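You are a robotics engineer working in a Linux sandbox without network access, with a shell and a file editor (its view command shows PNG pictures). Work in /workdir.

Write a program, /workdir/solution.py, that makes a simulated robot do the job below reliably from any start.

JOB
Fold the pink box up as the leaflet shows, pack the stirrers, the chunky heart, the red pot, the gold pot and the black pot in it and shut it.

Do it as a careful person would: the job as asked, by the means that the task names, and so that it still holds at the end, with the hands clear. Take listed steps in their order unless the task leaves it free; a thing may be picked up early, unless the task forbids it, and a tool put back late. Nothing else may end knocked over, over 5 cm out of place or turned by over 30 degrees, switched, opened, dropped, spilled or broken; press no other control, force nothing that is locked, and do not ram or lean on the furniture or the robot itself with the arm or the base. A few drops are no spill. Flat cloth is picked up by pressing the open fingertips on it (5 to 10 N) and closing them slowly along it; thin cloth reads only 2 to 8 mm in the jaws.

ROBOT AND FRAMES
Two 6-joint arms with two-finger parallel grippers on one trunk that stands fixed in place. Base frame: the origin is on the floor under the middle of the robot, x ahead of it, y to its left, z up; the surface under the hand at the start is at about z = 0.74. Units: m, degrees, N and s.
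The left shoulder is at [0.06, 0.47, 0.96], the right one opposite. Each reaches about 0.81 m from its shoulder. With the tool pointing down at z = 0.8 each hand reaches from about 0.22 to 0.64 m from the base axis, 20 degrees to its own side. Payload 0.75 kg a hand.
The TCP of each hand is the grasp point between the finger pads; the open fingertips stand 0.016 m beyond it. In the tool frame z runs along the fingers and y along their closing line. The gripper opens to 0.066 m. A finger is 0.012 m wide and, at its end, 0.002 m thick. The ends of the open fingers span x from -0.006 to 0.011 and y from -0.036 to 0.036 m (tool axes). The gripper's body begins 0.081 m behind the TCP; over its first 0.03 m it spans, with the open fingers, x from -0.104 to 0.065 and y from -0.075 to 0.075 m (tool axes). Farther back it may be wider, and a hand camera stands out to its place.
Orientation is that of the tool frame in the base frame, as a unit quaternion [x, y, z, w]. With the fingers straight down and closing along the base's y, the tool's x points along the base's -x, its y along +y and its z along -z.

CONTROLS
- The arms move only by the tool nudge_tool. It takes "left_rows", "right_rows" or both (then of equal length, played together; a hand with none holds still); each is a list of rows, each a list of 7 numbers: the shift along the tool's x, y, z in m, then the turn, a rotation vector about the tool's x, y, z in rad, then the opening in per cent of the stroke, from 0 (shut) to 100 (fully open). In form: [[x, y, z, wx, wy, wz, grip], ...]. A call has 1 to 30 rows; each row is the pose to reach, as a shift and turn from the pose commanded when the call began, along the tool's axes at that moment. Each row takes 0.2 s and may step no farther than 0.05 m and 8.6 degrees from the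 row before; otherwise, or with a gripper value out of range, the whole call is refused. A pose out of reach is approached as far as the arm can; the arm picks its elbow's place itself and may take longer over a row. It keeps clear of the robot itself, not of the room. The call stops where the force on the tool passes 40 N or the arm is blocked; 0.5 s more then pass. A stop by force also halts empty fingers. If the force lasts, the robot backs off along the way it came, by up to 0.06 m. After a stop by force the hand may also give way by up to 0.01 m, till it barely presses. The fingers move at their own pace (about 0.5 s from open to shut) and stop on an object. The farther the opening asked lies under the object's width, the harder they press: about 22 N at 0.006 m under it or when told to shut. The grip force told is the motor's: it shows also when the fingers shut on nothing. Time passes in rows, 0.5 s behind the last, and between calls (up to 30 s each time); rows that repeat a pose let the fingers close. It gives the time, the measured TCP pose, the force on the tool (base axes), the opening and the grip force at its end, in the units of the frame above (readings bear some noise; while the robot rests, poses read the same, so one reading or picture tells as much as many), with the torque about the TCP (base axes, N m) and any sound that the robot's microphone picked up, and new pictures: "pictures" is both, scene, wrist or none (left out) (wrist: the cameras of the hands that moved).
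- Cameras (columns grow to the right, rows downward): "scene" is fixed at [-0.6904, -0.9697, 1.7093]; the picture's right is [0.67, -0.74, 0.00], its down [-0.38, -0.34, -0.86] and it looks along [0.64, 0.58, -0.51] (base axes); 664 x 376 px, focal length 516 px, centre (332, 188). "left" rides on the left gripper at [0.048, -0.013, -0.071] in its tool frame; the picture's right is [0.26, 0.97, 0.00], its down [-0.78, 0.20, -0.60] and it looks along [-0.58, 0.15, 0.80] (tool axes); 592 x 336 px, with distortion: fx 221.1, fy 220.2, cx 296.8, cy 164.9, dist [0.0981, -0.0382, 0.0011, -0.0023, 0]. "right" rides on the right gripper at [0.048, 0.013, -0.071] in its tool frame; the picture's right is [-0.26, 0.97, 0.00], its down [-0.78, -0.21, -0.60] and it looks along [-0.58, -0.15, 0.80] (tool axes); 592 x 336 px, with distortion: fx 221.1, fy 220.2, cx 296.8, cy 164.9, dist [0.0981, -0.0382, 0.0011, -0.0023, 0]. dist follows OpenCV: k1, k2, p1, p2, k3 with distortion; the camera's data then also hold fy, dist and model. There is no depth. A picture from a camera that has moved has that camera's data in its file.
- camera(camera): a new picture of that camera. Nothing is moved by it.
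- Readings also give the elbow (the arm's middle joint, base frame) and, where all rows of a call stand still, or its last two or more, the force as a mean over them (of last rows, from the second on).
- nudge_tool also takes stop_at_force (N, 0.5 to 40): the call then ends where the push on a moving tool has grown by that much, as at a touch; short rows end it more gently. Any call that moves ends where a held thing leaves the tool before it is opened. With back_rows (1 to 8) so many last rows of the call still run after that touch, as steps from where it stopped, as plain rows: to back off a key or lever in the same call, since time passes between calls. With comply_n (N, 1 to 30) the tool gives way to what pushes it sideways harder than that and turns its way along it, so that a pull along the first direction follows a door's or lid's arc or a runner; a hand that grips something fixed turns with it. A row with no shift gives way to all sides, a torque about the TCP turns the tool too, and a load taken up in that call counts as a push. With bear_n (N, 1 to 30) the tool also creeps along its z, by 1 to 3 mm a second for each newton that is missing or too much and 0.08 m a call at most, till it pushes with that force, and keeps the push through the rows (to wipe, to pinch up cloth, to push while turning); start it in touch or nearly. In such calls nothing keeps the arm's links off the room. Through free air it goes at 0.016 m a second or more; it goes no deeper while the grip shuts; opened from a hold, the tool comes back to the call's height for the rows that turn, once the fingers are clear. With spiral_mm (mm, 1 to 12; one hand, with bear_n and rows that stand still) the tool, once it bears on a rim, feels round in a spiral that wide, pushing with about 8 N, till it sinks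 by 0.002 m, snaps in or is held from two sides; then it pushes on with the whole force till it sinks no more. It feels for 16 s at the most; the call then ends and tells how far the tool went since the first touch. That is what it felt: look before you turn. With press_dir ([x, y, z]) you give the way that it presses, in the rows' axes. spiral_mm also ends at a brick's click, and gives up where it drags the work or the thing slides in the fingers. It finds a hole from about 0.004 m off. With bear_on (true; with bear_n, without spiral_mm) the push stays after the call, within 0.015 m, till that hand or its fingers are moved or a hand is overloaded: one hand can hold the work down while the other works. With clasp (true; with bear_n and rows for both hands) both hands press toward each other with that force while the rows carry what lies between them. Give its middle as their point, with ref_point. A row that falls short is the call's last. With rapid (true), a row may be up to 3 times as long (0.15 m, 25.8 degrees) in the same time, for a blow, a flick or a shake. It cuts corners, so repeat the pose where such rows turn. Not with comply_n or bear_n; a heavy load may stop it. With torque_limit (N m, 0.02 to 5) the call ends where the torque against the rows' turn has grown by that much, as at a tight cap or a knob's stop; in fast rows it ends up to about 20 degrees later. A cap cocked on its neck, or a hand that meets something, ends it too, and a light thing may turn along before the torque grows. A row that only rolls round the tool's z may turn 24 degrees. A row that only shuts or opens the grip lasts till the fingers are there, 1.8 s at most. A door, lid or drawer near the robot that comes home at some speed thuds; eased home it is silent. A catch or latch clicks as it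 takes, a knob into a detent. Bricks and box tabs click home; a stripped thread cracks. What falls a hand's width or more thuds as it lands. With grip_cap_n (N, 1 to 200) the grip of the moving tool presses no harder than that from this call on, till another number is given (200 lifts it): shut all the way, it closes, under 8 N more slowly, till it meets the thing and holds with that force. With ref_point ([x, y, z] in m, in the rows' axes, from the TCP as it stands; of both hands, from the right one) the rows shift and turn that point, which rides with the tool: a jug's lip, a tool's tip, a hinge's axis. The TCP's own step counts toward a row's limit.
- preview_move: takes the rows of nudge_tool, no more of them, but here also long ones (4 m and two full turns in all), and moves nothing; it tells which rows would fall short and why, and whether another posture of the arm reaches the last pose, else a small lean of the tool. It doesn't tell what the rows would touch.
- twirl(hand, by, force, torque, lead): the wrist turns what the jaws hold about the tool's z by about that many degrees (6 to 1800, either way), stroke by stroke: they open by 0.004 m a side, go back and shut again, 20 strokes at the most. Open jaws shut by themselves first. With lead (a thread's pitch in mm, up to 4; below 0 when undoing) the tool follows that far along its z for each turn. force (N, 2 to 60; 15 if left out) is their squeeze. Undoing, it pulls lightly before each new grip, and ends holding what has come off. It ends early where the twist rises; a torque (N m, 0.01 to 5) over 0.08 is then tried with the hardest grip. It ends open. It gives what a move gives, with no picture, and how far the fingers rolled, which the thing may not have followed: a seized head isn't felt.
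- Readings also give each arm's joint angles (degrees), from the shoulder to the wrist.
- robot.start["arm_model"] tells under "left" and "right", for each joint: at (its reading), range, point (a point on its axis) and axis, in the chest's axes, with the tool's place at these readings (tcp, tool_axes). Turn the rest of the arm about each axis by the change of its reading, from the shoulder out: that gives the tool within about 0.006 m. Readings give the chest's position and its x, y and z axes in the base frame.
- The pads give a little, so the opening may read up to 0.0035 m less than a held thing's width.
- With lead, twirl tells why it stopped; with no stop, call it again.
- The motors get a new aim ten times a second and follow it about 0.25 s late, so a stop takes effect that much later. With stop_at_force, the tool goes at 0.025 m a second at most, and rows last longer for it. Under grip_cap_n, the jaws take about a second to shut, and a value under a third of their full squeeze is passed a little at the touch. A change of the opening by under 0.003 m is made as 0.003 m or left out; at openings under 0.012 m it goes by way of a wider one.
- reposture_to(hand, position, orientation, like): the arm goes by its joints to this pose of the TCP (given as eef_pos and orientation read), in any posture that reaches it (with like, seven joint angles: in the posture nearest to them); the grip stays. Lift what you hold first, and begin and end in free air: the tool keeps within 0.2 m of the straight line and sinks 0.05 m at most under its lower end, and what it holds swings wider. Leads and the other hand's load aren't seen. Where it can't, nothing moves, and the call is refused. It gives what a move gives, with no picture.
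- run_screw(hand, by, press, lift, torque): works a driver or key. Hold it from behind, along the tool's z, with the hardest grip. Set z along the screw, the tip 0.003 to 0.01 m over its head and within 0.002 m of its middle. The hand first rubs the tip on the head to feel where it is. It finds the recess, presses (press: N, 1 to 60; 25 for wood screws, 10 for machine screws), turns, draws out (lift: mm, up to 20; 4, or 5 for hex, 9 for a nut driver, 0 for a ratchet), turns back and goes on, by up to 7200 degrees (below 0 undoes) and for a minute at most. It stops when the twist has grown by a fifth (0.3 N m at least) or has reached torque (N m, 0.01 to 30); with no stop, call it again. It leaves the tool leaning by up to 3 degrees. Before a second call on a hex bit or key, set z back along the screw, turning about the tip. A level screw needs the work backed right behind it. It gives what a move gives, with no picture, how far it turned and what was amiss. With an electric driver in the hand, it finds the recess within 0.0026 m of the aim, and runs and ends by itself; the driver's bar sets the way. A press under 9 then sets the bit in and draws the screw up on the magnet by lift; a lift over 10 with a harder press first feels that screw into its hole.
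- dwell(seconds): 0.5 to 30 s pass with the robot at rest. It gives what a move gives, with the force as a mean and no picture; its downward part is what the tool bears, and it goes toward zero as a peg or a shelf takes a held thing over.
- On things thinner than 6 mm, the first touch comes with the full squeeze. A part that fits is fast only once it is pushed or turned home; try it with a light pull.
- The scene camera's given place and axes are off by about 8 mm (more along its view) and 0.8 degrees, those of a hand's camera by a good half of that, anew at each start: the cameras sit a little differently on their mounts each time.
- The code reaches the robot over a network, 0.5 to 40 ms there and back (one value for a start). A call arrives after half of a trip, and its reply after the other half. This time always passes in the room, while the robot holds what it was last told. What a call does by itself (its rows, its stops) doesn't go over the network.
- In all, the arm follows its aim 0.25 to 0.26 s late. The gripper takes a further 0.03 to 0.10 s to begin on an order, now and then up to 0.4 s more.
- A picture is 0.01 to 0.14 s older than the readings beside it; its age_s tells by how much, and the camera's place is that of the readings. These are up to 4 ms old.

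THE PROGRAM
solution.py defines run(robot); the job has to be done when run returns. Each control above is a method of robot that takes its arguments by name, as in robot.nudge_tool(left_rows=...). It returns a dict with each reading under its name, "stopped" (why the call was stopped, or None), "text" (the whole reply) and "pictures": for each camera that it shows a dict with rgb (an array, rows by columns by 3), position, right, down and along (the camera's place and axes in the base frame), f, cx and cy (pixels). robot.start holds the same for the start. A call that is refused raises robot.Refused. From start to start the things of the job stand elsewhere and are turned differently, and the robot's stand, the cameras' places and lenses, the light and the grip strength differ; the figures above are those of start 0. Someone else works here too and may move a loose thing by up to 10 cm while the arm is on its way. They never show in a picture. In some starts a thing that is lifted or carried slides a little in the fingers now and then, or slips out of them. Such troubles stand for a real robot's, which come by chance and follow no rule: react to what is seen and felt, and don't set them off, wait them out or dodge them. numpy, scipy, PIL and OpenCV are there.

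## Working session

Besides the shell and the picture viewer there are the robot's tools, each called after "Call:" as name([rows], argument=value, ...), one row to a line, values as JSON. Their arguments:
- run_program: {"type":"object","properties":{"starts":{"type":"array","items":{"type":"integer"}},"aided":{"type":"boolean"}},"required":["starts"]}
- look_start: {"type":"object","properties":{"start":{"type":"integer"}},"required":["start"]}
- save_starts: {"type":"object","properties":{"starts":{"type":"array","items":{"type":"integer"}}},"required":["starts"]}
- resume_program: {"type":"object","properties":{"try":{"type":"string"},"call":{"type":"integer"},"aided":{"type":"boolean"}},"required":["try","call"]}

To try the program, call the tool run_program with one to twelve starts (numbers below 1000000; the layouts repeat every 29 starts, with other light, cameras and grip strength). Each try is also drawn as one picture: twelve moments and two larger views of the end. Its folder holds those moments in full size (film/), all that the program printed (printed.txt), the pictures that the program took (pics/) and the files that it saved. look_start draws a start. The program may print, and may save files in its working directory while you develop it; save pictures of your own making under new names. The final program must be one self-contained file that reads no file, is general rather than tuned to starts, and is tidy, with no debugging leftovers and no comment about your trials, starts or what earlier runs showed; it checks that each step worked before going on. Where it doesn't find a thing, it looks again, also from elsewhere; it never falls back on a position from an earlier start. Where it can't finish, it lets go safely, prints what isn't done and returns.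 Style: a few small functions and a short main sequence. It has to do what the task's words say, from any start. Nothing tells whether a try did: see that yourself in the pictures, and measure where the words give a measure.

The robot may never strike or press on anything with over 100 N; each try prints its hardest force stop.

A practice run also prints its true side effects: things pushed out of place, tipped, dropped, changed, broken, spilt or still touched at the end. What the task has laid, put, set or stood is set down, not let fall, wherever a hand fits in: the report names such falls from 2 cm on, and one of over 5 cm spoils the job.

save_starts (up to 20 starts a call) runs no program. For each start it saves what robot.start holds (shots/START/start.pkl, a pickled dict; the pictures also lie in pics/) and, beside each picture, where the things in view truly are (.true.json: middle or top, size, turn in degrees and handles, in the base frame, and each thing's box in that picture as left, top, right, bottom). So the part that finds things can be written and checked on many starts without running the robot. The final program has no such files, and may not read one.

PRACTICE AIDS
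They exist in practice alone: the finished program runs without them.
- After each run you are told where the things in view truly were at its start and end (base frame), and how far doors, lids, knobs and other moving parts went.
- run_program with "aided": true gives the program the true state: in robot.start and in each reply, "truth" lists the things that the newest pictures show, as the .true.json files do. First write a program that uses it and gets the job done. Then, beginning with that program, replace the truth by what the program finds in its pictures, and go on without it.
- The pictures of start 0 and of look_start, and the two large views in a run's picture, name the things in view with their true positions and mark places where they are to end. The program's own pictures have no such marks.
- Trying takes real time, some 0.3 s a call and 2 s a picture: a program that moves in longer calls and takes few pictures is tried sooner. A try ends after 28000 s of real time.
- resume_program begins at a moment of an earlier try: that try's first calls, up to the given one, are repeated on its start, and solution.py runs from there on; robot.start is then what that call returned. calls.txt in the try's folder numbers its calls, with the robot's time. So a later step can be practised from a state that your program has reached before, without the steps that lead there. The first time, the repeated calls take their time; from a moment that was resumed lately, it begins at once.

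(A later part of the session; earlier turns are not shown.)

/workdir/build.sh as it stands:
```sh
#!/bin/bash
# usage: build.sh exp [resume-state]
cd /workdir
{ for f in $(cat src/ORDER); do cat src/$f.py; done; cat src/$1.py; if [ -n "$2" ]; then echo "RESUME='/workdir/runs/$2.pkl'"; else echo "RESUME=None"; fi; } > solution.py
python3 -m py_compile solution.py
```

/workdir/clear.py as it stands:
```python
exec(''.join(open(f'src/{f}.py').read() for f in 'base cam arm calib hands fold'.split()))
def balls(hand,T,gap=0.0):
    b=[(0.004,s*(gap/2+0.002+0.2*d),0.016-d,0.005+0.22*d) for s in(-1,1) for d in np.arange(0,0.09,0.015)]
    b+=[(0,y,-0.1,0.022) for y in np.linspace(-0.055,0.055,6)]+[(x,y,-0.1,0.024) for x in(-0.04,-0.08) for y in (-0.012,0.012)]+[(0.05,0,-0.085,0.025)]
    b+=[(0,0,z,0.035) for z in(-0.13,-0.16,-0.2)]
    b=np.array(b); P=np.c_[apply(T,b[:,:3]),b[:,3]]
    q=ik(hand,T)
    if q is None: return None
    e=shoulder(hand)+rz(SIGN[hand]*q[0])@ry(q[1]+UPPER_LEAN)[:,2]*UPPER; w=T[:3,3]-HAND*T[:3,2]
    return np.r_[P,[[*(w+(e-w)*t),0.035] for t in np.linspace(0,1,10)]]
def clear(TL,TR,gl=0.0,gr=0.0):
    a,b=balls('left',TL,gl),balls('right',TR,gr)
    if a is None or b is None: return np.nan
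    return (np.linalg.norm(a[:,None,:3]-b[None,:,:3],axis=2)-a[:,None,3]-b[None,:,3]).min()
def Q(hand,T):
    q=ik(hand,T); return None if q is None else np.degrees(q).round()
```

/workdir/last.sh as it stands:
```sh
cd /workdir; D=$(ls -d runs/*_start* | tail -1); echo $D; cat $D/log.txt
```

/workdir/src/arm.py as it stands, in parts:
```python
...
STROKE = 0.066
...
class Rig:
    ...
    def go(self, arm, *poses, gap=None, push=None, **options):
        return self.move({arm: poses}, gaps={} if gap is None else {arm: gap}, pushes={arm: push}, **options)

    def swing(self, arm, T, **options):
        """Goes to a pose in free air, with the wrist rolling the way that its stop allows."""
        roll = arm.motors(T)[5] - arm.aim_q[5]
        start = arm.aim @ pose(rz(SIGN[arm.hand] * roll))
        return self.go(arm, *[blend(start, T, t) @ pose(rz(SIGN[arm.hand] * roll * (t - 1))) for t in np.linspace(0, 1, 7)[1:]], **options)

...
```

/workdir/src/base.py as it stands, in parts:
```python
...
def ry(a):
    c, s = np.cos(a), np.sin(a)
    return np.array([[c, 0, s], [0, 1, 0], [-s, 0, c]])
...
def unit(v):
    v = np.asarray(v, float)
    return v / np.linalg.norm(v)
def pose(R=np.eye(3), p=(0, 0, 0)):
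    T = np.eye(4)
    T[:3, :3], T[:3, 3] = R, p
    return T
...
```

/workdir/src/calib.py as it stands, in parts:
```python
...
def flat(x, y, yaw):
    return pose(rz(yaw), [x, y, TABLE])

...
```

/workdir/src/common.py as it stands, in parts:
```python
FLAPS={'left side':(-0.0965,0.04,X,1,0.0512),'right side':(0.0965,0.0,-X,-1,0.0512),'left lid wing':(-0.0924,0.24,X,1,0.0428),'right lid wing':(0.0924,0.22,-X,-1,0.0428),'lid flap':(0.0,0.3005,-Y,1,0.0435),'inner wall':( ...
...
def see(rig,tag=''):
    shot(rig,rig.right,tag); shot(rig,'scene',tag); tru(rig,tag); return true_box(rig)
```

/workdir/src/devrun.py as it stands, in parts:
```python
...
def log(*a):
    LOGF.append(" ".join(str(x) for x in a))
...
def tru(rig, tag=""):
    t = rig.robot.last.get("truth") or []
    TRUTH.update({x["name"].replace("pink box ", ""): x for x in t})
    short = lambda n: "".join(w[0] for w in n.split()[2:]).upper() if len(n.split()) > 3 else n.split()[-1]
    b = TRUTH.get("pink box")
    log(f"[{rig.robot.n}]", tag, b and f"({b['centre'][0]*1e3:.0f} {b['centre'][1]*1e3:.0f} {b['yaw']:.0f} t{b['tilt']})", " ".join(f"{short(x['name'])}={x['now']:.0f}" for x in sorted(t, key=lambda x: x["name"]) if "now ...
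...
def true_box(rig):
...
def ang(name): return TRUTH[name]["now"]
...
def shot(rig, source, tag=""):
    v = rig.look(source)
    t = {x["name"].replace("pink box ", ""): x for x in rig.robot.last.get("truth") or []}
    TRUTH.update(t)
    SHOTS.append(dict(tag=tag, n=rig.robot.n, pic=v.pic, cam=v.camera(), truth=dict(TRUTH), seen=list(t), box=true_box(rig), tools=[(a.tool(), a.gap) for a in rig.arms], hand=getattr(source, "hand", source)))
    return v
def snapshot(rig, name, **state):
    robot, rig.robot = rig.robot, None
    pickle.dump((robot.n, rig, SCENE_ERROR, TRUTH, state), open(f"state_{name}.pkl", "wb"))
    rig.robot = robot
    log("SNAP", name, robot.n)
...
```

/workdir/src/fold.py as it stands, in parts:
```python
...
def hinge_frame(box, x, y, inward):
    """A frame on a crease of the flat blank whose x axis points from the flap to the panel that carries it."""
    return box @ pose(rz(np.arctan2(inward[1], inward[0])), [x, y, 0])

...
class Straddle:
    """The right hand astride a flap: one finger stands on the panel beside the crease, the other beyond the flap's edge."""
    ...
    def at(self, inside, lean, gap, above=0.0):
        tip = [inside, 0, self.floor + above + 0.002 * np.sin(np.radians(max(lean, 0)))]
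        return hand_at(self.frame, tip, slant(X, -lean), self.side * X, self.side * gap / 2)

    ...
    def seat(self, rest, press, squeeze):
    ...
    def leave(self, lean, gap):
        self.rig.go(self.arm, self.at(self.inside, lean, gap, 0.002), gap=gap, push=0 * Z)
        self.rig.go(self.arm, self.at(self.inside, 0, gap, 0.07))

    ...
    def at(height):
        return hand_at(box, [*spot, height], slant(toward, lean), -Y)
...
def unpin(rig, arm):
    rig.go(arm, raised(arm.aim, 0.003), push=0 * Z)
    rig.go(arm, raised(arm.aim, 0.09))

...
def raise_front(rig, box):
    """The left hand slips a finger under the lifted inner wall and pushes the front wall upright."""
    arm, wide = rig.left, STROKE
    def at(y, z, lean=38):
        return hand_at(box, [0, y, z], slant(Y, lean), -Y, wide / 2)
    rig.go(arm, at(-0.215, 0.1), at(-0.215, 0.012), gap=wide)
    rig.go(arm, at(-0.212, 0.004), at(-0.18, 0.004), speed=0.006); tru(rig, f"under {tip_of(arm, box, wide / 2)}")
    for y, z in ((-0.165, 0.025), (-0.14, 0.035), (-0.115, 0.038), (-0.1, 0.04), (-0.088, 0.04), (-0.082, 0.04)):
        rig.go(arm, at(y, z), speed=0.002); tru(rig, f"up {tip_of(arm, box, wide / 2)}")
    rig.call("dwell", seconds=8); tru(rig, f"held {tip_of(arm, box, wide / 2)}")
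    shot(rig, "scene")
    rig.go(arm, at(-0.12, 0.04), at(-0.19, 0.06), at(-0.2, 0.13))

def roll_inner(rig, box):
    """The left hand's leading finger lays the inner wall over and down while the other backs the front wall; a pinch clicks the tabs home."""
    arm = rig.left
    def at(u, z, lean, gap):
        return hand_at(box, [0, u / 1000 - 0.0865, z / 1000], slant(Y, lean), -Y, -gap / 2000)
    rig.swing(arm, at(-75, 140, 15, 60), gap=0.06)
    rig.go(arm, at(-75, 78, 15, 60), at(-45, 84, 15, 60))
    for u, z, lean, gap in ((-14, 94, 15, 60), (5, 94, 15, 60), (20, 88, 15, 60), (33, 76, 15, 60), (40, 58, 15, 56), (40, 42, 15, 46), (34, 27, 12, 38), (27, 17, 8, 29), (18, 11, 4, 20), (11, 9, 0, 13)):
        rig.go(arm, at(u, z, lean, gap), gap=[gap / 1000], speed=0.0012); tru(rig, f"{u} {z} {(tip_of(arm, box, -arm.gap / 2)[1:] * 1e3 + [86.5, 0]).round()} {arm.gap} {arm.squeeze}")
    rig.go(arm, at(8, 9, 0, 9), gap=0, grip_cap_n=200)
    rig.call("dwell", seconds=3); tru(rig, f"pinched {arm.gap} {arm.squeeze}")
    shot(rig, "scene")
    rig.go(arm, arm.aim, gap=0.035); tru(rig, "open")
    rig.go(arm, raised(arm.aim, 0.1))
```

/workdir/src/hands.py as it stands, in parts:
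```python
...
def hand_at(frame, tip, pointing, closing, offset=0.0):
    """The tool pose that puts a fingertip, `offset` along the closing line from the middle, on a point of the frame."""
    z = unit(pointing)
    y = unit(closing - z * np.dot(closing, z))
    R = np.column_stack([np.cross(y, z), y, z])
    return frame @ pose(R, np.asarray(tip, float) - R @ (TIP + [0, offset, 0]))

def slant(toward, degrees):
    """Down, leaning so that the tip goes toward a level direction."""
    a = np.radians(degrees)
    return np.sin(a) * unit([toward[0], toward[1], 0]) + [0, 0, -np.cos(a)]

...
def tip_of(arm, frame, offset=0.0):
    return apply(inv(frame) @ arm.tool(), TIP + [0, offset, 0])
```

Call:
resume_program(try="035_start20", call=250, aided=true)

```text
start 20: the program ran to its end; ended at 533 s after 23 calls; force stops 1, the hardest at 40 N; side effects: none; picture: runs/037_start20/film.png
truly, at the start (base frame, m): pink box middle [0.382, -0.135, 0.741], turned 173.0 degrees; stirrers middle [0.476, 0.175, 0.748], turned -93.0 degrees; pink box inside top [0.382, -0.137, 0.743], turned 173.0 degrees; chunky heart middle [0.579, 0.203, 0.749], turned -89.0 degrees; red pot middle [0.386, 0.18, 0.755], turned -136.0 degrees; gold pot middle [0.303, 0.199, 0.755], turned -81.0 degrees; black pot middle [0.461, 0.333, 0.755], turned 150.0 degrees; pink box right front ear middle [0.276, -0.008, 0.741], turned to -0.0 degrees (shut 90.0, open 0.0); pink box right side middle [0.261, -0.12, 0.741], turned to 0.0 degrees (shut 90.0, open 0.0); pink box front wall middle [0.397, -0.024, 0.741], turned to -0.0 degrees (shut 90.0, open 0.0); pink box wall top middle [0.4, 0.005, 0.741], turned to -0.0 degrees (shut 90.0, open 0.0); pink box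 inner wall middle [0.404, 0.033, 0.741], turned to -0.0 degrees (shut 90.0, open 0.0); pink box right back ear middle [0.247, -0.23, 0.741], turned to 0.0 degrees (shut 90.0, open 0.0); pink box back wall middle [0.368, -0.246, 0.741], turned to -0.0 degrees (shut 90.0, open 0.0); pink box left front ear middle [0.518, -0.039, 0.741], turned to -0.0 degrees (shut 90.0, open 0.0); pink box left side middle [0.504, -0.15, 0.741], turned to 0.0 degrees (shut 90.0, open 0.0)
truly, at the end (base frame, m): pink box middle [0.371, -0.083, 0.741], turned 179.0 degrees; stirrers middle [0.476, 0.175, 0.748], turned -93.0 degrees; pink box inside top [0.371, -0.085, 0.743], turned 179.0 degrees; chunky heart middle [0.579, 0.203, 0.749], turned -89.0 degrees; red pot middle [0.386, 0.18, 0.755], turned -136.0 degrees; gold pot middle [0.303, 0.199, 0.755], turned -81.0 degrees; black pot middle [0.461, 0.333, 0.755], turned 150.0 degrees; pink box inner wall middle [0.374, 0.026, 0.816], turned to 8.6 degrees (shut 90.0, open 0.0); pink box wall top middle [0.374, 0.031, 0.788], turned to 35.2 degrees (shut 90.0, open 0.0); pink box front wall middle [0.374, 0.018, 0.763], turned to 57.0 degrees (shut 90.0, open 0.0); pink box left back ear middle [0.445, -0.17, 0.773], turned to 86.7 degrees (shut 90.0, open 0.0); pink box left front ear middle [0.448, 0.0, 0.774], turned to 85.8 degrees (shut 90.0, open 0.0); pink box right back ear middle [0.296, -0.166, 0.772], turned to 86.7 degrees (shut 90.0, open 0.0); pink box right front ear middle [0.301, 0.003, 0.772], turned to 88.2 degrees (shut 90.0, open 0.0); pink box back wall middle [0.369, -0.195, 0.741], turned to -0.0 degrees (shut 90.0, open 0.0); pink box left side middle [0.474, -0.086, 0.766], turned to 75.2 degrees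 (shut 90.0, open 0.0)
truly, parts that move: pink box right front ear turns from 90 (shut) to 0 (open) degrees: -0 at the start, -0 to 140.5 on the way, 88.2 at the end; pink box right side turns from 90 (shut) to 0 (open) degrees: 0 at the start, 0 to 79.7 on the way, 79.7 at the end; pink box front wall turns from 90 (shut) to 0 (open) degrees: -0 at the start, -0 to 101 on the way, 57 at the end; pink box wall top turns from 90 (shut) to 0 (open) degrees: -0 at the start, -0 to 69.5 on the way, 35.2 at the end; pink box inner wall turns from 90 (shut) to 0 (open) degrees: -0 at the start, -0 to 23.2 on the way, 8.6 at the end; pink box right back ear turns from 90 (shut) to 0 (open) degrees: 0 at the start, 0 to 86.9 on the way, 86.7 at the end; pink box back wall turns from 90 (shut) to 0 (open) degrees: -0 at the start, -0 to 0.2 on the way, -0 at the end; pink box left front ear turns from 90 (shut) to 0 (open) degrees: -0 at the start, -0 to 140.5 on the way, 85.8 at the end
```

```bash
cd /workdir; ./last.sh | cut -c1-170 | grep -v '^ *[~^]*$' | sed 's/ .BE=8.//g'
```

```text
runs/037_start20
[253] -14 94 [-16.  94.] 0.06 0.1 (371 -88 179 t0) FW=80 IW=2 LFE=86 LS=74 RFE=88 WT=12
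[254] 5 94 [ 2. 95.] 0.0597 0.0 (371 -88 179 t0) FW=90 IW=3 LFE=92 LS=74 RFE=91 WT=14
[255] 20 88 [17. 90.] 0.0597 0.1 (371 -88 179 t0) FW=93 IW=8 LFE=101 LS=74 RFE=107 WT=22
[256] 33 76 [30. 81.] 0.0597 0.1 (371 -88 179 t0) FW=96 IW=12 LFE=111 LS=73 RFE=126 WT=35
[257] 40 58 [40. 68.] 0.0564 0.0 (371 -88 179 t0) FW=98 IW=14 LFE=124 LS=74 RFE=133 WT=50
[258] 40 42 [43. 63.] 0.0441 0.1 (372 -88 178 t0) FW=98 IW=20 LFE=129 LS=76 RFE=131 WT=52
[259] 34 27 [44. 61.] 0.0426 16.0 (372 -89 178 t0) FW=98 IW=23 LFE=131 LS=76 RFE=132 WT=51
STOP 260 stopped in row 2 (left hand): the force on the tool passed its limit at 40 N (the readings are from after the stop); the commanded pose is now the mea
[260] 27 17 [47. 63.] 0.0438 1.5 (373 -90 178 t0) FW=101 IW=19 LFE=140 LS=71 RFE=140 WT=50
[262] 18 11 [41. 62.] 0.0207 2.4 (374 -92 178 t0) FW=99 IW=21 LFE=134 LS=74 RFE=134 WT=50
[263] 11 9 [38. 60.] 0.0141 4.5 (374 -91 178 t0) FW=97 IW=22 LFE=135 LS=76 RFE=135 WT=54
[265] pinched 0.0 25.6 (373 -87 178 t0) FW=95 IW=22 LFE=135 LS=78 RFE=135 WT=59
[267] open (373 -87 178 t0) FW=85 IW=20 LFE=127 LS=79 RFE=125 WT=70
[273] rolled (371 -83 179 t0) FW=57 IW=9 LFE=86 LS=75 RFE=88 WT=35
SNAP rolled 273
real 24 cpu 1
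```

```bash
cd /workdir
cat > src/e19.py <<'E'
def experiment(rig, box=None):
    L,R=rig.arms
    x,y,inw,side,width=FLAPS['inner wall']
    for cap,ins in ((10,0.002),(13,0.005)):
        S=Straddle(rig,hinge_frame(box,x,y,inw),side,width)
        rig.swing(R,S.at(0.008,0,STROKE,0.09),gap=STROKE)
        shot(rig,R); box=true_box(rig); rest=ang('wall top')+ang('inner wall')
        S=Straddle(rig,hinge_frame(box,x,y,inw),side,width)
        S.seat(rest,27,cap)
        for lean in (12,20,26,30,34,38,42,46):
            rig.go(R,S.at(S.inside+ins,lean,R.gap),gap=R.gap-0.008,speed=0.006)
            F=hinge_frame(true_box(rig),x,y,inw); a,b=np.radians([ang('wall top'),ang('wall top')+ang('inner wall')])
            E=np.array([6.9-6.9*np.cos(a)-49.4*np.cos(b),1.2+6.9*np.sin(a)+49.4*np.sin(b)])
            log(lean,'A',(tip_of(R,F,side*R.gap/2)*1e3).round(1),'B',(tip_of(R,F,-side*R.gap/2)*1e3).round(1),'E',E.round(1),R.gap,R.squeeze,R.force,ang('wall top'),ang('inner wall'))
            if R.squeeze<2: break
        S.leave(lean,STROKE)
E
./build.sh e19 034_start20/state_ears
```

```text
(no output)
```

Call:
resume_program(try="034_start20", call=189, aided=true)

```text
start 20: the program ran to its end; ended at 416 s after 34 calls; force stops 0; side effects: none; picture: runs/038_start20/film.png
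truly, at the start (base frame, m): pink box middle [0.382, -0.135, 0.741], turned 173.0 degrees; stirrers middle [0.476, 0.175, 0.748], turned -93.0 degrees; pink box inside top [0.382, -0.137, 0.743], turned 173.0 degrees; chunky heart middle [0.579, 0.203, 0.749], turned -89.0 degrees; red pot middle [0.386, 0.18, 0.755], turned -136.0 degrees; gold pot middle [0.303, 0.199, 0.755], turned -81.0 degrees; black pot middle [0.461, 0.333, 0.755], turned 150.0 degrees; pink box right front ear middle [0.276, -0.008, 0.741], turned to -0.0 degrees (shut 90.0, open 0.0); pink box right side middle [0.261, -0.12, 0.741], turned to 0.0 degrees (shut 90.0, open 0.0); pink box front wall middle [0.397, -0.024, 0.741], turned to -0.0 degrees (shut 90.0, open 0.0); pink box wall top middle [0.4, 0.005, 0.741], turned to -0.0 degrees (shut 90.0, open 0.0); pink box inner wall middle [0.404, 0.033, 0.741], turned to -0.0 degrees (shut 90.0, open 0.0); pink box right back ear middle [0.247, -0.23, 0.741], turned to 0.0 degrees (shut 90.0, open 0.0); pink box back wall middle [0.368, -0.246, 0.741], turned to -0.0 degrees (shut 90.0, open 0.0); pink box left front ear middle [0.518, -0.039, 0.741], turned to -0.0 degrees (shut 90.0, open 0.0); pink box left side middle [0.504, -0.15, 0.741], turned to 0.0 degrees (shut 90.0, open 0.0)
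truly, at the end (base frame, m): pink box middle [0.369, -0.222, 0.742], turned -180.0 degrees; stirrers middle [0.476, 0.175, 0.748], turned -93.0 degrees; pink box inside top [0.369, -0.223, 0.743], turned -180.0 degrees; chunky heart middle [0.579, 0.203, 0.749], turned -89.0 degrees; red pot middle [0.386, 0.18, 0.755], turned -136.0 degrees; gold pot middle [0.303, 0.199, 0.755], turned -81.0 degrees; black pot middle [0.461, 0.333, 0.755], turned 150.0 degrees; pink box inner wall middle [0.368, -0.056, 0.755], turned to 21.0 degrees (shut 90.0, open 0.0); pink box wall top middle [0.369, -0.081, 0.742], turned to 9.2 degrees (shut 90.0, open 0.0); pink box front wall middle [0.369, -0.109, 0.742], turned to -0.4 degrees (shut 90.0, open 0.0); pink box left front ear middle [0.443, -0.136, 0.774], turned to 85.3 degrees (shut 90.0, open 0.0); pink box right front ear middle [0.296, -0.138, 0.772], turned to 87.8 degrees (shut 90.0, open 0.0); pink box left side middle [0.472, -0.222, 0.766], turned to 75.0 degrees (shut 90.0, open 0.0); pink box right side middle [0.267, -0.222, 0.767], turned to 79.6 degrees (shut 90.0, open 0.0); pink box left back ear middle [0.444, -0.307, 0.774], turned to 86.8 degrees (shut 90.0, open 0.0); pink box right back ear middle [0.295, -0.307, 0.772], turned to 86.8 degrees (shut 90.0, open 0.0)
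truly, parts that move: pink box right front ear turns from 90 (shut) to 0 (open) degrees: -0 at the start, -0.3 to 148.6 on the way, 87.8 at the end; pink box right side turns from 90 (shut) to 0 (open) degrees: 0 at the start, 0 to 90.7 on the way, 79.6 at the end; pink box front wall turns from 90 (shut) to 0 (open) degrees: -0 at the start, -3.2 to 1.7 on the way, -0.4 at the end; pink box wall top turns from 90 (shut) to 0 (open) degrees: -0 at the start, -0.2 to 27.6 on the way, 9.2 at the end; pink box inner wall turns from 90 (shut) to 0 (open) degrees: -0 at the start, -0.1 to 50.6 on the way, 21 at the end; pink box right back ear turns from 90 (shut) to 0 (open) degrees: 0 at the start, -0.3 to 147.3 on the way, 86.8 at the end; pink box back wall turns from 90 (shut) to 0 (open) degrees: -0 at the start, -2.3 to 0.8 on the way, 0.1 at the end; pink box left front ear turns from 90 (shut) to 0 (open) degrees: -0 at the start, -1.6 to 144.6 on the way, 85.3 at the end
```

```bash
cd /workdir; sed -i 's/cat $D\/log.txt/cut -c1-170 $D\/log.txt | grep -v "^ *[~^]*$"/' last.sh; ./last.sh | sed 's/ .BE=8.//g'
```

```text
runs/038_start20
[196] shut B[-52.3   0.9] A[9.4 3.2] gap 0.0618 8.2 F 20 (371 -204 178 t0) LFE=85 LS=75 RFE=88 RS=80
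12 A [10.3 -0.2  3.2] B [-49.5  -0.1  14.8] E [-49.4   2.4] 0.0609 8.9 [ 9.5 12.5 18.4] 1.0 0.3
20 A [10.  -0.9  3.2] B [-47.1  -1.3  22.8] E [-49.4   2.4] 0.0603 10.0 [ 7.7 11.5 18.4] 1.0 0.3
26 A [10.2 -0.9  3.6] B [-43.9  -1.3  28.9] E [-49.4   2.4] 0.0597 9.4 [ 7.2  9.4 20.3] 1.0 0.3
30 A [ 9.9 -0.6  3.5] B [-42.2  -0.9  32.1] E [-49.4   2.4] 0.0594 7.9 [ 6.1  7.5 21.3] 1.0 0.3
34 A [4.9 1.4 4.1] B [-40.8   1.7  34. ] E [-49.4   2.4] 0.0546 7.0 [ 2.   5.2 17.3] 1.0 0.3
38 A [2.6 1.3 3.9] B [-39.5   1.2  35.2] E [-49.4   2.4] 0.0525 8.6 [ 6.5 10.9 18.3] 1.0 0.3
42 A [2.5 1.5 3.7] B [-37.1   1.4  37.7] E [-49.4   2.4] 0.0522 8.4 [ 1.4  7.8 24.3] 1.0 0.3
46 A [2.7 1.4 3.4] B [-34.8   1.4  39.8] E [-49.4   2.4] 0.0522 10.3 [-1.6  7.2 29.5] 1.0 0.3
[213] shut B[-49.2   1.8] A[11.  3.] gap 0.0603 12.5 F 21 (369 -213 179 t0) IW=6 LFE=85 LS=75 RFE=88 RS=80 WT=9
12 A [10.6 -2.1  3.3] B [-47.1  -3.1  14.9] E [-47.6  15.2] 0.0588 10.7 [ 9.6 13.4 17. ] 9.1 6.0
20 A [ 7.6 -1.   3.3] B [-44.2  -1.4  21.4] E [-47.6  15.2] 0.0549 8.9 [ 8.8 12.4 17.9] 9.1 6.0
26 A [ 1.5 -1.5  3.7] B [-43.2  -2.3  24.9] E [-47.6  15.2] 0.0495 7.4 [ 7.  11.3 18.8] 9.1 6.0
30 A [ 1.2 -1.2  3.9] B [-41.1  -1.8  27.9] E [-47.6  15.2] 0.0486 10.5 [ 9.2 11.3 17.9] 9.1 6.0
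34 A [ 1.4 -1.3  4. ] B [-38.9  -1.9  30.6] E [-47.6  15.2] 0.0483 12.2 [ 3.7  8.6 19.9] 9.1 6.0
38 A [ 1.2 -0.9  3.8] B [-37.2  -1.5  32.6] E [-47.6  15.2] 0.048 11.4 [ 2.2  7.4 22.8] 9.1 6.0
42 A [ 1.2 -0.6  3.9] B [-34.5  -1.4  34.5] E [-47.6  15.2] 0.0471 11.7 [-4.8  1.7 33.9] 9.1 6.0
46 A [ 1.  -0.1  3.9] B [-32.4  -1.   36.3] E [-47.6  15.2] 0.0465 12.2 [-2.2  4.9 33.9] 9.1 6.0
real 27 cpu 1
```

```bash
cd /workdir
cat > tmp/c2.py <<'E'
exec(open('clear.py').read())
box=flat(0.365,-0.09,np.pi)
for yy,pit in ((0.03,20),(0.04,30),(0.05,35)):
  for cl in (X,-X):
    P=hand_at(box,[0.0965,yy,0.022],slant(-Y,pit),cl); 
    for x0 in (0,0.03):
        out=[]
        for u,z,lean,gap in ((-45,84,15,60),(20,88,15,60),(40,58,15,56),(34,27,12,38),(18,11,4,20),(8,9,0,9)):
            T=hand_at(box,[x0,u/1000-0.0865,z/1000],slant(Y,lean),-Y,-gap/2000); out.append(round(clear(T,P,gap/1000)*1e3))
        print(yy,pit,cl[0],Q('right',P),x0,out)
E
python3 tmp/c2.py
```

```text
0.03 20 1.0 [ 53.  24. 121.  32.  22. -65.] 0 [106, 58, 50, 49, 49, 48]
0.03 20 1.0 [ 53.  24. 121.  32.  22. -65.] 0.03 [91, 36, 27, 22, 23, 25]
0.03 20 -1.0 [ 53.  23. 122.  34.  22. 112.] 0 [139, 90, 73, 72, 67, 65]
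0.03 20 -1.0 [ 53.  23. 122.  34.  22. 112.] 0.03 [125, 70, 51, 49, 41, 39]
0.04 30 1.0 [  48.   23.  129.   75.   20. -112.] 0 [135, 81, 71, 66, 65, 65]
0.04 30 1.0 [  48.   23.  129.   75.   20. -112.] 0.03 [123, 64, 50, 44, 43, 42]
0.04 30 -1.0 [ 48.  23. 130.  78.  20.  64.] 0 [164, 111, 93, 90, 83, 81]
0.04 30 -1.0 [ 48.  23. 130.  78.  20.  64.] 0.03 [152, 94, 74, 70, 61, 59]
0.05 35 1.0 [  45.   23.  133.   94.   24. -134.] 0 [155, 99, 87, 81, 78, 77]
0.05 35 1.0 [  45.   23.  133.   94.   24. -134.] 0.03 [145, 84, 69, 62, 59, 58]
0.05 35 -1.0 [ 44.  23. 134.  96.  24.  43.] 0 [182, 127, 107, 104, 96, 94]
0.05 35 -1.0 [ 44.  23. 134.  96.  24.  43.] 0.03 [171, 112, 91, 86, 77, 74]
```

```bash
cd /workdir; cat >> src/fold.py <<'E'

def hold_side(rig, box, wall):
    """The right hand takes the near side wall, sets it upright and presses the box down by it."""
    arm = rig.right
    def at(angle, height):
        return hand_at(box @ pose(ry(np.radians(90 - angle)), [0.0965, 0, 0]), [0, 0.025, height], slant(-Y, 20), -X)
    rig.swing(arm, at(wall, 0.1), gap=0.04)
    rig.go(arm, at(wall, 0.022))
    rig.go(arm, at(wall, 0.022), gap=0, grip_cap_n=200)
    rig.go(arm, at(92, 0.022), at(92, 0.022), push=-15 * Z, speed=0.01); tru(rig, f"holds {arm.gap} {arm.force}")
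E
sed -i 's/return hand_at(box, \[0, u \/ 1000/return hand_at(box, [0.02, u \/ 1000/' src/fold.py
cat > src/e18.py <<'E'
def experiment(rig, box=None):
    L,R=rig.arms
    unpin(rig,R)
    hold_side(rig,box,80)
    shot(rig,'scene'); box=true_box(rig)
    snapshot(rig,'held',box=box)
    roll_inner(rig,box)
    rig.go(R,R.aim,gap=0.03,push=0*Z); unpin(rig,R); shot(rig,L); box=see(rig,'rolled')
    snapshot(rig,'rolled',box=box)
E
./build.sh e18 035_start20/state_pinned
```

```text
(no output)
```

Call:
resume_program(try="035_start20", call=250, aided=true)

```text
start 20: the program ran to its end; ended at 540 s after 30 calls; force stops 0; side effects: none; picture: runs/039_start20/film.png
truly, at the start (base frame, m): pink box middle [0.382, -0.135, 0.741], turned 173.0 degrees; stirrers middle [0.476, 0.175, 0.748], turned -93.0 degrees; pink box inside top [0.382, -0.137, 0.743], turned 173.0 degrees; chunky heart middle [0.579, 0.203, 0.749], turned -89.0 degrees; red pot middle [0.386, 0.18, 0.755], turned -136.0 degrees; gold pot middle [0.303, 0.199, 0.755], turned -81.0 degrees; black pot middle [0.461, 0.333, 0.755], turned 150.0 degrees; pink box right front ear middle [0.276, -0.008, 0.741], turned to -0.0 degrees (shut 90.0, open 0.0); pink box right side middle [0.261, -0.12, 0.741], turned to 0.0 degrees (shut 90.0, open 0.0); pink box front wall middle [0.397, -0.024, 0.741], turned to -0.0 degrees (shut 90.0, open 0.0); pink box wall top middle [0.4, 0.005, 0.741], turned to -0.0 degrees (shut 90.0, open 0.0); pink box inner wall middle [0.404, 0.033, 0.741], turned to -0.0 degrees (shut 90.0, open 0.0); pink box right back ear middle [0.247, -0.23, 0.741], turned to 0.0 degrees (shut 90.0, open 0.0); pink box back wall middle [0.368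, -0.246, 0.741], turned to -0.0 degrees (shut 90.0, open 0.0); pink box left front ear middle [0.518, -0.039, 0.741], turned to -0.0 degrees (shut 90.0, open 0.0); pink box left side middle [0.504, -0.15, 0.741], turned to 0.0 degrees (shut 90.0, open 0.0)
truly, at the end (base frame, m): pink box middle [0.378, -0.089, 0.741], turned 177.0 degrees; stirrers middle [0.476, 0.175, 0.748], turned -93.0 degrees; pink box inside top [0.378, -0.09, 0.743], turned 177.0 degrees; chunky heart middle [0.579, 0.203, 0.749], turned -89.0 degrees; red pot middle [0.386, 0.18, 0.755], turned -136.0 degrees; gold pot middle [0.303, 0.199, 0.755], turned -81.0 degrees; black pot middle [0.461, 0.333, 0.755], turned 150.0 degrees; pink box inner wall middle [0.382, 0.005, 0.799], turned to 65.1 degrees (shut 90.0, open 0.0); pink box wall top middle [0.383, 0.028, 0.786], turned to 37.6 degrees (shut 90.0, open 0.0); pink box front wall middle [0.382, 0.013, 0.762], turned to 53.6 degrees (shut 90.0, open 0.0); pink box right side middle [0.277, -0.084, 0.767], turned to 79.7 degrees (shut 90.0, open 0.0); pink box right back ear middle [0.301, -0.17, 0.772], turned to 86.9 degrees (shut 90.0, open 0.0); pink box left front ear middle [0.456, -0.006, 0.774], turned to 84.9 degrees (shut 90.0, open 0.0); pink box left side middle [0.481, -0.093, 0.766], turned to 75.2 degrees (shut 90.0, open 0.0); pink box back wall middle [0.373, -0.201, 0.741], turned to -0.0 degrees (shut 90.0, open 0.0); pink box left back ear middle [0.449, -0.177, 0.773], turned to 86.8 degrees (shut 90.0, open 0.0)
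truly, parts that move: pink box right front ear turns from 90 (shut) to 0 (open) degrees: -0 at the start, -0 to 88.6 on the way, 88.6 at the end; pink box right side turns from 90 (shut) to 0 (open) degrees: 0 at the start, 0 to 91.9 on the way, 79.7 at the end; pink box front wall turns from 90 (shut) to 0 (open) degrees: -0 at the start, -0 to 90.6 on the way, 53.6 at the end; pink box wall top turns from 90 (shut) to 0 (open) degrees: -0 at the start, -0 to 67.4 on the way, 37.6 at the end; pink box inner wall turns from 90 (shut) to 0 (open) degrees: -0 at the start, -0 to 113.2 on the way, 65.1 at the end; pink box right back ear turns from 90 (shut) to 0 (open) degrees: 0 at the start, 0 to 86.9 on the way, 86.9 at the end; pink box back wall turns from 90 (shut) to 0 (open) degrees: -0 at the start, -0 to 0.4 on the way, -0 at the end; pink box left front ear turns from 90 (shut) to 0 (open) degrees: -0 at the start, -0 to 112.6 on the way, 84.9 at the end
```

```bash
cd /workdir; ./last.sh | sed 's/ .BE=8.//g'
```

```text
runs/039_start20
[256] holds 0.0018 [-4.2 -5.3 15.6] (372 -87 179 t0) FW=52 RFE=89 RS=92 WT=11
SNAP held 257
[260] -14 94 [-17.  95.] 0.06 0.1 (372 -87 179 t0) FW=79 IW=2 LFE=86 LS=74 WT=12
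[261] 5 94 [ 3. 95.] 0.0597 0.0 (372 -87 179 t0) FW=90 IW=2 LFE=91 LS=74 WT=14
[262] 20 88 [17. 89.] 0.0597 0.0 (372 -87 179 t0) FW=91 IW=10 LFE=96 LS=74 WT=24
[263] 33 76 [29. 78.] 0.0594 0.0 (372 -87 179 t0) FW=91 IW=12 LFE=102 LS=75 WT=44
[264] 40 58 [39. 64.] 0.0558 0.1 (372 -87 179 t0) FW=91 IW=14 LFE=110 LS=81 WT=65
[265] 40 42 [41. 55.] 0.0471 3.2 (372 -88 179 t0) FW=90 IW=25 LFE=112 LS=86 WT=67
[266] 34 27 [39. 51.] 0.0429 11.3 (373 -89 178 t0) FW=90 IW=32 LFE=113 LS=88 WT=66
STOP 267 stopped in row 8 (left hand): the held thing left the tool; the commanded pose is now the measured one
[267] 27 17 [25. 25.] 0.0282 5.3 (374 -91 177 t0) FW=88 IW=84 LFE=89 LS=87 WT=64
[268] 18 11 [19. 26.] 0.0207 5.9 (376 -92 177 t0) FW=89 IW=95 LFE=90 LS=87 WT=64
[269] 11 9 [12. 24.] 0.0135 4.4 (376 -92 177 t0) FW=89 IW=106 LFE=90 LS=88 WT=66
[271] pinched 0.0084 25.9 (376 -93 177 t0) FW=90 IW=113 LFE=90 LS=88 WT=67
[273] open (375 -90 178 t0) FW=88 IW=95 LFE=89 LS=88 WT=54
[280] rolled (378 -89 177 t0) FW=54 IW=65 LFE=85 LS=75 RS=80 WT=38
SNAP rolled 280
real 31 cpu 1
```

```bash
cd /workdir; python3 - <<'E'
s=open('src/fold.py').read()
old=s[s.index("    for u, z, lean, gap in ((-14"):s.index('    shot(rig, "scene")\n    rig.go(arm, arm.aim, gap=0.035)')]
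new='''    for u, z, lean, gap in ((-14, 94, 15, 60), (5, 94, 15, 60), (22, 88, 15, 60), (37, 76, 15, 60), (46, 58, 15, 60), (46, 42, 15, 58), (43, 32, 15, 52), (36, 26, 12, 42), (24, 24, 8, 28), (12, 24, 0, 15)):
        rig.go(arm, at(u, z, lean, gap), gap=[gap / 1000], speed=0.0015); tru(rig, f"{u} {z} {(tip_of(arm, box, -arm.gap / 2)[1:] * 1e3 + [86.5, 0]).round()} {arm.gap} {arm.squeeze} {arm.force}")
    rig.go(arm, at(8, 24, 0, 9), gap=0, grip_cap_n=20); tru(rig, f"pinched {arm.gap} {arm.squeeze}")
    for push in (10, 20, 26, 30):
        rig.go(arm, *[at(8, tip_of(arm, box)[2] * 1e3, 0, 9)] * 8, push=-push * Z); tru(rig, f"push {push} {tip_of(arm, box)[2]:.4f} {arm.force}")
    rig.go(arm, *[at(8, tip_of(arm, box)[2] * 1e3, 0, 9)] * 2, push=0 * Z)
'''
s=s.replace(old,new)
open('src/fold.py','w').write(s)
s=open('src/e18.py').read()
s=s[:s.index("    unpin(rig,R)\n")]+s[s.index("    roll_inner"):]
open('src/e18.py','w').write(s)
E
./build.sh e18 039_start20/state_held
```

```text
(no output)
```

Call:
resume_program(try="039_start20", call=257, aided=true)

```text
start 20: the program ran to its end; ended at 541 s after 27 calls; force stops 0; side effects: none; picture: runs/040_start20/film.png
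truly, at the start (base frame, m): pink box middle [0.382, -0.135, 0.741], turned 173.0 degrees; stirrers middle [0.476, 0.175, 0.748], turned -93.0 degrees; pink box inside top [0.382, -0.137, 0.743], turned 173.0 degrees; chunky heart middle [0.579, 0.203, 0.749], turned -89.0 degrees; red pot middle [0.386, 0.18, 0.755], turned -136.0 degrees; gold pot middle [0.303, 0.199, 0.755], turned -81.0 degrees; black pot middle [0.461, 0.333, 0.755], turned 150.0 degrees; pink box right front ear middle [0.276, -0.008, 0.741], turned to -0.0 degrees (shut 90.0, open 0.0); pink box right side middle [0.261, -0.12, 0.741], turned to 0.0 degrees (shut 90.0, open 0.0); pink box front wall middle [0.397, -0.024, 0.741], turned to -0.0 degrees (shut 90.0, open 0.0); pink box wall top middle [0.4, 0.005, 0.741], turned to -0.0 degrees (shut 90.0, open 0.0); pink box inner wall middle [0.404, 0.033, 0.741], turned to -0.0 degrees (shut 90.0, open 0.0); pink box right back ear middle [0.247, -0.23, 0.741], turned to 0.0 degrees (shut 90.0, open 0.0); pink box back wall middle [0.368, -0.246, 0.741], turned to -0.0 degrees (shut 90.0, open 0.0); pink box left front ear middle [0.518, -0.039, 0.741], turned to -0.0 degrees (shut 90.0, open 0.0); pink box left side middle [0.504, -0.15, 0.741], turned to 0.0 degrees (shut 90.0, open 0.0)
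truly, at the end (base frame, m): pink box middle [0.375, -0.087, 0.741], turned 178.0 degrees; stirrers middle [0.476, 0.175, 0.748], turned -93.0 degrees; pink box inside top [0.375, -0.089, 0.743], turned 178.0 degrees; chunky heart middle [0.579, 0.203, 0.749], turned -89.0 degrees; red pot middle [0.386, 0.18, 0.755], turned -136.0 degrees; gold pot middle [0.303, 0.199, 0.755], turned -81.0 degrees; black pot middle [0.461, 0.333, 0.755], turned 150.0 degrees; pink box inner wall middle [0.378, 0.006, 0.799], turned to 67.0 degrees (shut 90.0, open 0.0); pink box right side middle [0.274, -0.084, 0.767], turned to 79.7 degrees (shut 90.0, open 0.0); pink box right back ear middle [0.299, -0.169, 0.772], turned to 86.9 degrees (shut 90.0, open 0.0); pink box wall top middle [0.379, 0.03, 0.786], turned to 38.0 degrees (shut 90.0, open 0.0); pink box front wall middle [0.378, 0.015, 0.762], turned to 53.6 degrees (shut 90.0, open 0.0); pink box left front ear middle [0.452, -0.004, 0.774], turned to 85.2 degrees (shut 90.0, open 0.0); pink box back wall middle [0.371, -0.199, 0.741], turned to -0.0 degrees (shut 90.0, open 0.0); pink box left side middle [0.478, -0.09, 0.766], turned to 75.2 degrees (shut 90.0, open 0.0); pink box left back ear middle [0.447, -0.174, 0.773], turned to 86.9 degrees (shut 90.0, open 0.0)
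truly, parts that move: pink box right front ear turns from 90 (shut) to 0 (open) degrees: -0 at the start, -0 to 88.6 on the way, 88.6 at the end; pink box right side turns from 90 (shut) to 0 (open) degrees: 0 at the start, 0 to 91.9 on the way, 79.7 at the end; pink box front wall turns from 90 (shut) to 0 (open) degrees: -0 at the start, -0 to 90.6 on the way, 53.6 at the end; pink box wall top turns from 90 (shut) to 0 (open) degrees: -0 at the start, -0 to 68.3 on the way, 38 at the end; pink box inner wall turns from 90 (shut) to 0 (open) degrees: -0 at the start, -0 to 114.6 on the way, 67 at the end; pink box right back ear turns from 90 (shut) to 0 (open) degrees: 0 at the start, 0 to 86.9 on the way, 86.9 at the end; pink box back wall turns from 90 (shut) to 0 (open) degrees: -0 at the start, -0.2 to 0.7 on the way, -0 at the end; pink box left front ear turns from 90 (shut) to 0 (open) degrees: -0 at the start, -0 to 111.9 on the way, 85.2 at the end
```

```bash
cd /workdir; ./last.sh | sed 's/ .BE=8.//g'
```

```text
runs/040_start20
[260] -14 94 [-16.  94.] 0.06 0.1 [-7.1 10.3  0.4] (372 -87 179 t0) FW=79 IW=2 LFE=86 LS=74 WT=13
[261] 5 94 [ 2. 95.] 0.0597 0.1 [-8.7 12.8  1.1] (372 -87 179 t0) FW=89 IW=2 LFE=90 LS=74 WT=13
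[262] 22 88 [18. 89.] 0.0594 0.0 [-8.3 14.7  2.7] (372 -87 179 t0) FW=91 IW=10 LFE=96 LS=74 WT=25
[263] 37 76 [31. 78.] 0.0594 0.2 [-8.3 16.2  2.6] (372 -87 179 t0) FW=91 IW=12 LFE=103 LS=76 WT=46
[264] 46 58 [43. 63.] 0.0594 0.0 [-7.6 16.7  6.8] (372 -88 179 t0) FW=90 IW=14 LFE=110 LS=82 WT=66
[265] 46 42 [48. 53.] 0.0597 0.0 [-5.9 11.6  8.6] (372 -88 178 t0) FW=90 IW=26 LFE=112 LS=86 WT=67
[266] 43 32 [47. 49.] 0.0537 7.4 [-5.6 10.8 13.8] (372 -88 178 t0) FW=90 IW=32 LFE=112 LS=88 WT=67
[267] 36 26 [37. 37.] 0.042 1.4 [-7.3 13.5  7.4] (372 -88 178 t0) FW=90 IW=52 LFE=94 LS=87 WT=68
STOP 268 stopped in row 6 (left hand): the held thing left the tool; the commanded pose is now the measured one
[268] 24 24 [24. 30.] 0.0285 2.3 [ 5.  -6.7  0.7] (373 -89 178 t0) FW=88 IW=78 LFE=90 LS=87 WT=66
[269] 12 24 [12. 35.] 0.0165 6.3 [-9.7 20.3 -0.7] (375 -89 178 t1) FW=89 IW=96 LFE=90 LS=87 WT=65
[270] pinched 0.0084 17.9 (374 -90 178 t0) FW=90 IW=113 LFE=90 LS=88 WT=67
[271] push 10 0.0337 [  9.  -10.6   0.2] (373 -88 179 t0) FW=90 IW=113 LFE=90 LS=88 WT=67
[272] push 20 0.0326 [-2.8  7.5  3.6] (371 -86 179 t0) FW=90 IW=113 LFE=90 LS=88 WT=67
[273] push 26 0.0322 [-5.  10.1 12.1] (371 -86 179 t0) FW=90 IW=113 LFE=90 LS=88 WT=67
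[274] push 30 0.0321 [-4.2  7.8 17.8] (371 -86 179 t0) FW=90 IW=113 LFE=90 LS=88 WT=67
[277] open (372 -87 179 t0) FW=85 IW=83 LFE=89 LS=87 WT=47
[284] rolled (375 -87 178 t0) FW=54 IW=67 LFE=85 LS=75 RS=80 WT=38
SNAP rolled 284
real 27 cpu 1
```

```bash
cd /workdir; cat > tmp/c2.py <<'E'
exec(open('clear.py').read())
box=flat(0.365,-0.09,np.pi)
for x0,pit in ((-0.06,0),(-0.065,10)):
  T=hand_at(box,[x0,-0.0865+0.016,0.024],unit(slant(Y,5)+slant(-X,pit)+Z),-Y,-0.01); print(Q('left',T))
  for lean in (20,30):
    for cl in (X,-X,Y,-Y):
        for side in (0,12):
            P=hand_at(box,[0.075,-0.08,0.056],unit(slant(-Y,lean)+slant(-X,side)+Z),cl); print('  ',lean,side,cl,Q('right',P),round(clear(T,P,0.02)*1e3))
E
python3 tmp/c2.py
```

```text
[51. 64. 37.  3. 75. 51.]
   20 0 [1. 0. 0.] [ 59.  33.  94.  17.  37. -43.] 24
   20 12 [1. 0. 0.] [ 65.  30. 100.  -5.  26. -19.] 45
   20 0 [-1. -0. -0.] [ 59.  32.  96.  17.  36. 136.] 27
   20 12 [-1. -0. -0.] [ 64.  30. 102.  -5.  25. 161.] 48
   20 0 [0. 1. 0.] [  60.   32.   96.   17.   36. -133.] 17
   20 12 [0. 1. 0.] [  65.   30.  101.   -6.   25. -113.] 36
   20 0 [-0. -1. -0.] [59. 33. 94. 17. 37. 46.] 10
   20 12 [-0. -1. -0.] [ 64.  30. 100.  -5.  26.  65.] 30
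   30 0 [1. 0. 0.] [ 57.  30. 102.  38.  26. -64.] 33
   30 12 [1. 0. 0.] [ 62.  28. 108.  14.  11. -37.] 53
   30 0 [-1. -0. -0.] [ 57.  30. 104.  40.  26. 113.] 37
   30 12 [-1. -0. -0.] [ 62.  28. 110.  17.  10. 140.] 54
   30 0 [0. 1. 0.] [  57.   30.  104.   39.   26. -155.] 26
   30 12 [0. 1. 0.] [  63.   28.  109.   14.   10. -134.] 43
   30 0 [-0. -1. -0.] [ 56.  31. 103.  39.  26.  25.] 12
   30 12 [-0. -1. -0.] [ 62.  28. 108.  16.  11.  43.] 37
[54. 58. 50. -6. 62. 56.]
   20 0 [1. 0. 0.] [ 59.  33.  94.  17.  37. -43.] 23
   20 12 [1. 0. 0.] [ 65.  30. 100.  -5.  26. -19.] 39
   20 0 [-1. -0. -0.] [ 59.  32.  96.  17.  36. 136.] 24
   20 12 [-1. -0. -0.] [ 64.  30. 102.  -5.  25. 161.] 39
   20 0 [0. 1. 0.] [  60.   32.   96.   17.   36. -133.] 15
   20 12 [0. 1. 0.] [  65.   30.  101.   -6.   25. -113.] 32
   20 0 [-0. -1. -0.] [59. 33. 94. 17. 37. 46.] -5
   20 12 [-0. -1. -0.] [ 64.  30. 100.  -5.  26.  65.] 14
   30 0 [1. 0. 0.] [ 57.  30. 102.  38.  26. -64.] 27
   30 12 [1. 0. 0.] [ 62.  28. 108.  14.  11. -37.] 43
   30 0 [-1. -0. -0.] [ 57.  30. 104.  40.  26. 113.] 27
   30 12 [-1. -0. -0.] [ 62.  28. 110.  17.  10. 140.] 43
   30 0 [0. 1. 0.] [  57.   30.  104.   39.   26. -155.] 24
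   30 12 [0. 1. 0.] [  63.   28.  109.   14.   10. -134.] 39
   30 0 [-0. -1. -0.] [ 56.  31. 103.  39.  26.  25.] -2
   30 12 [-0. -1. -0.] [ 62.  28. 108.  16.  11.  43.] 27
```

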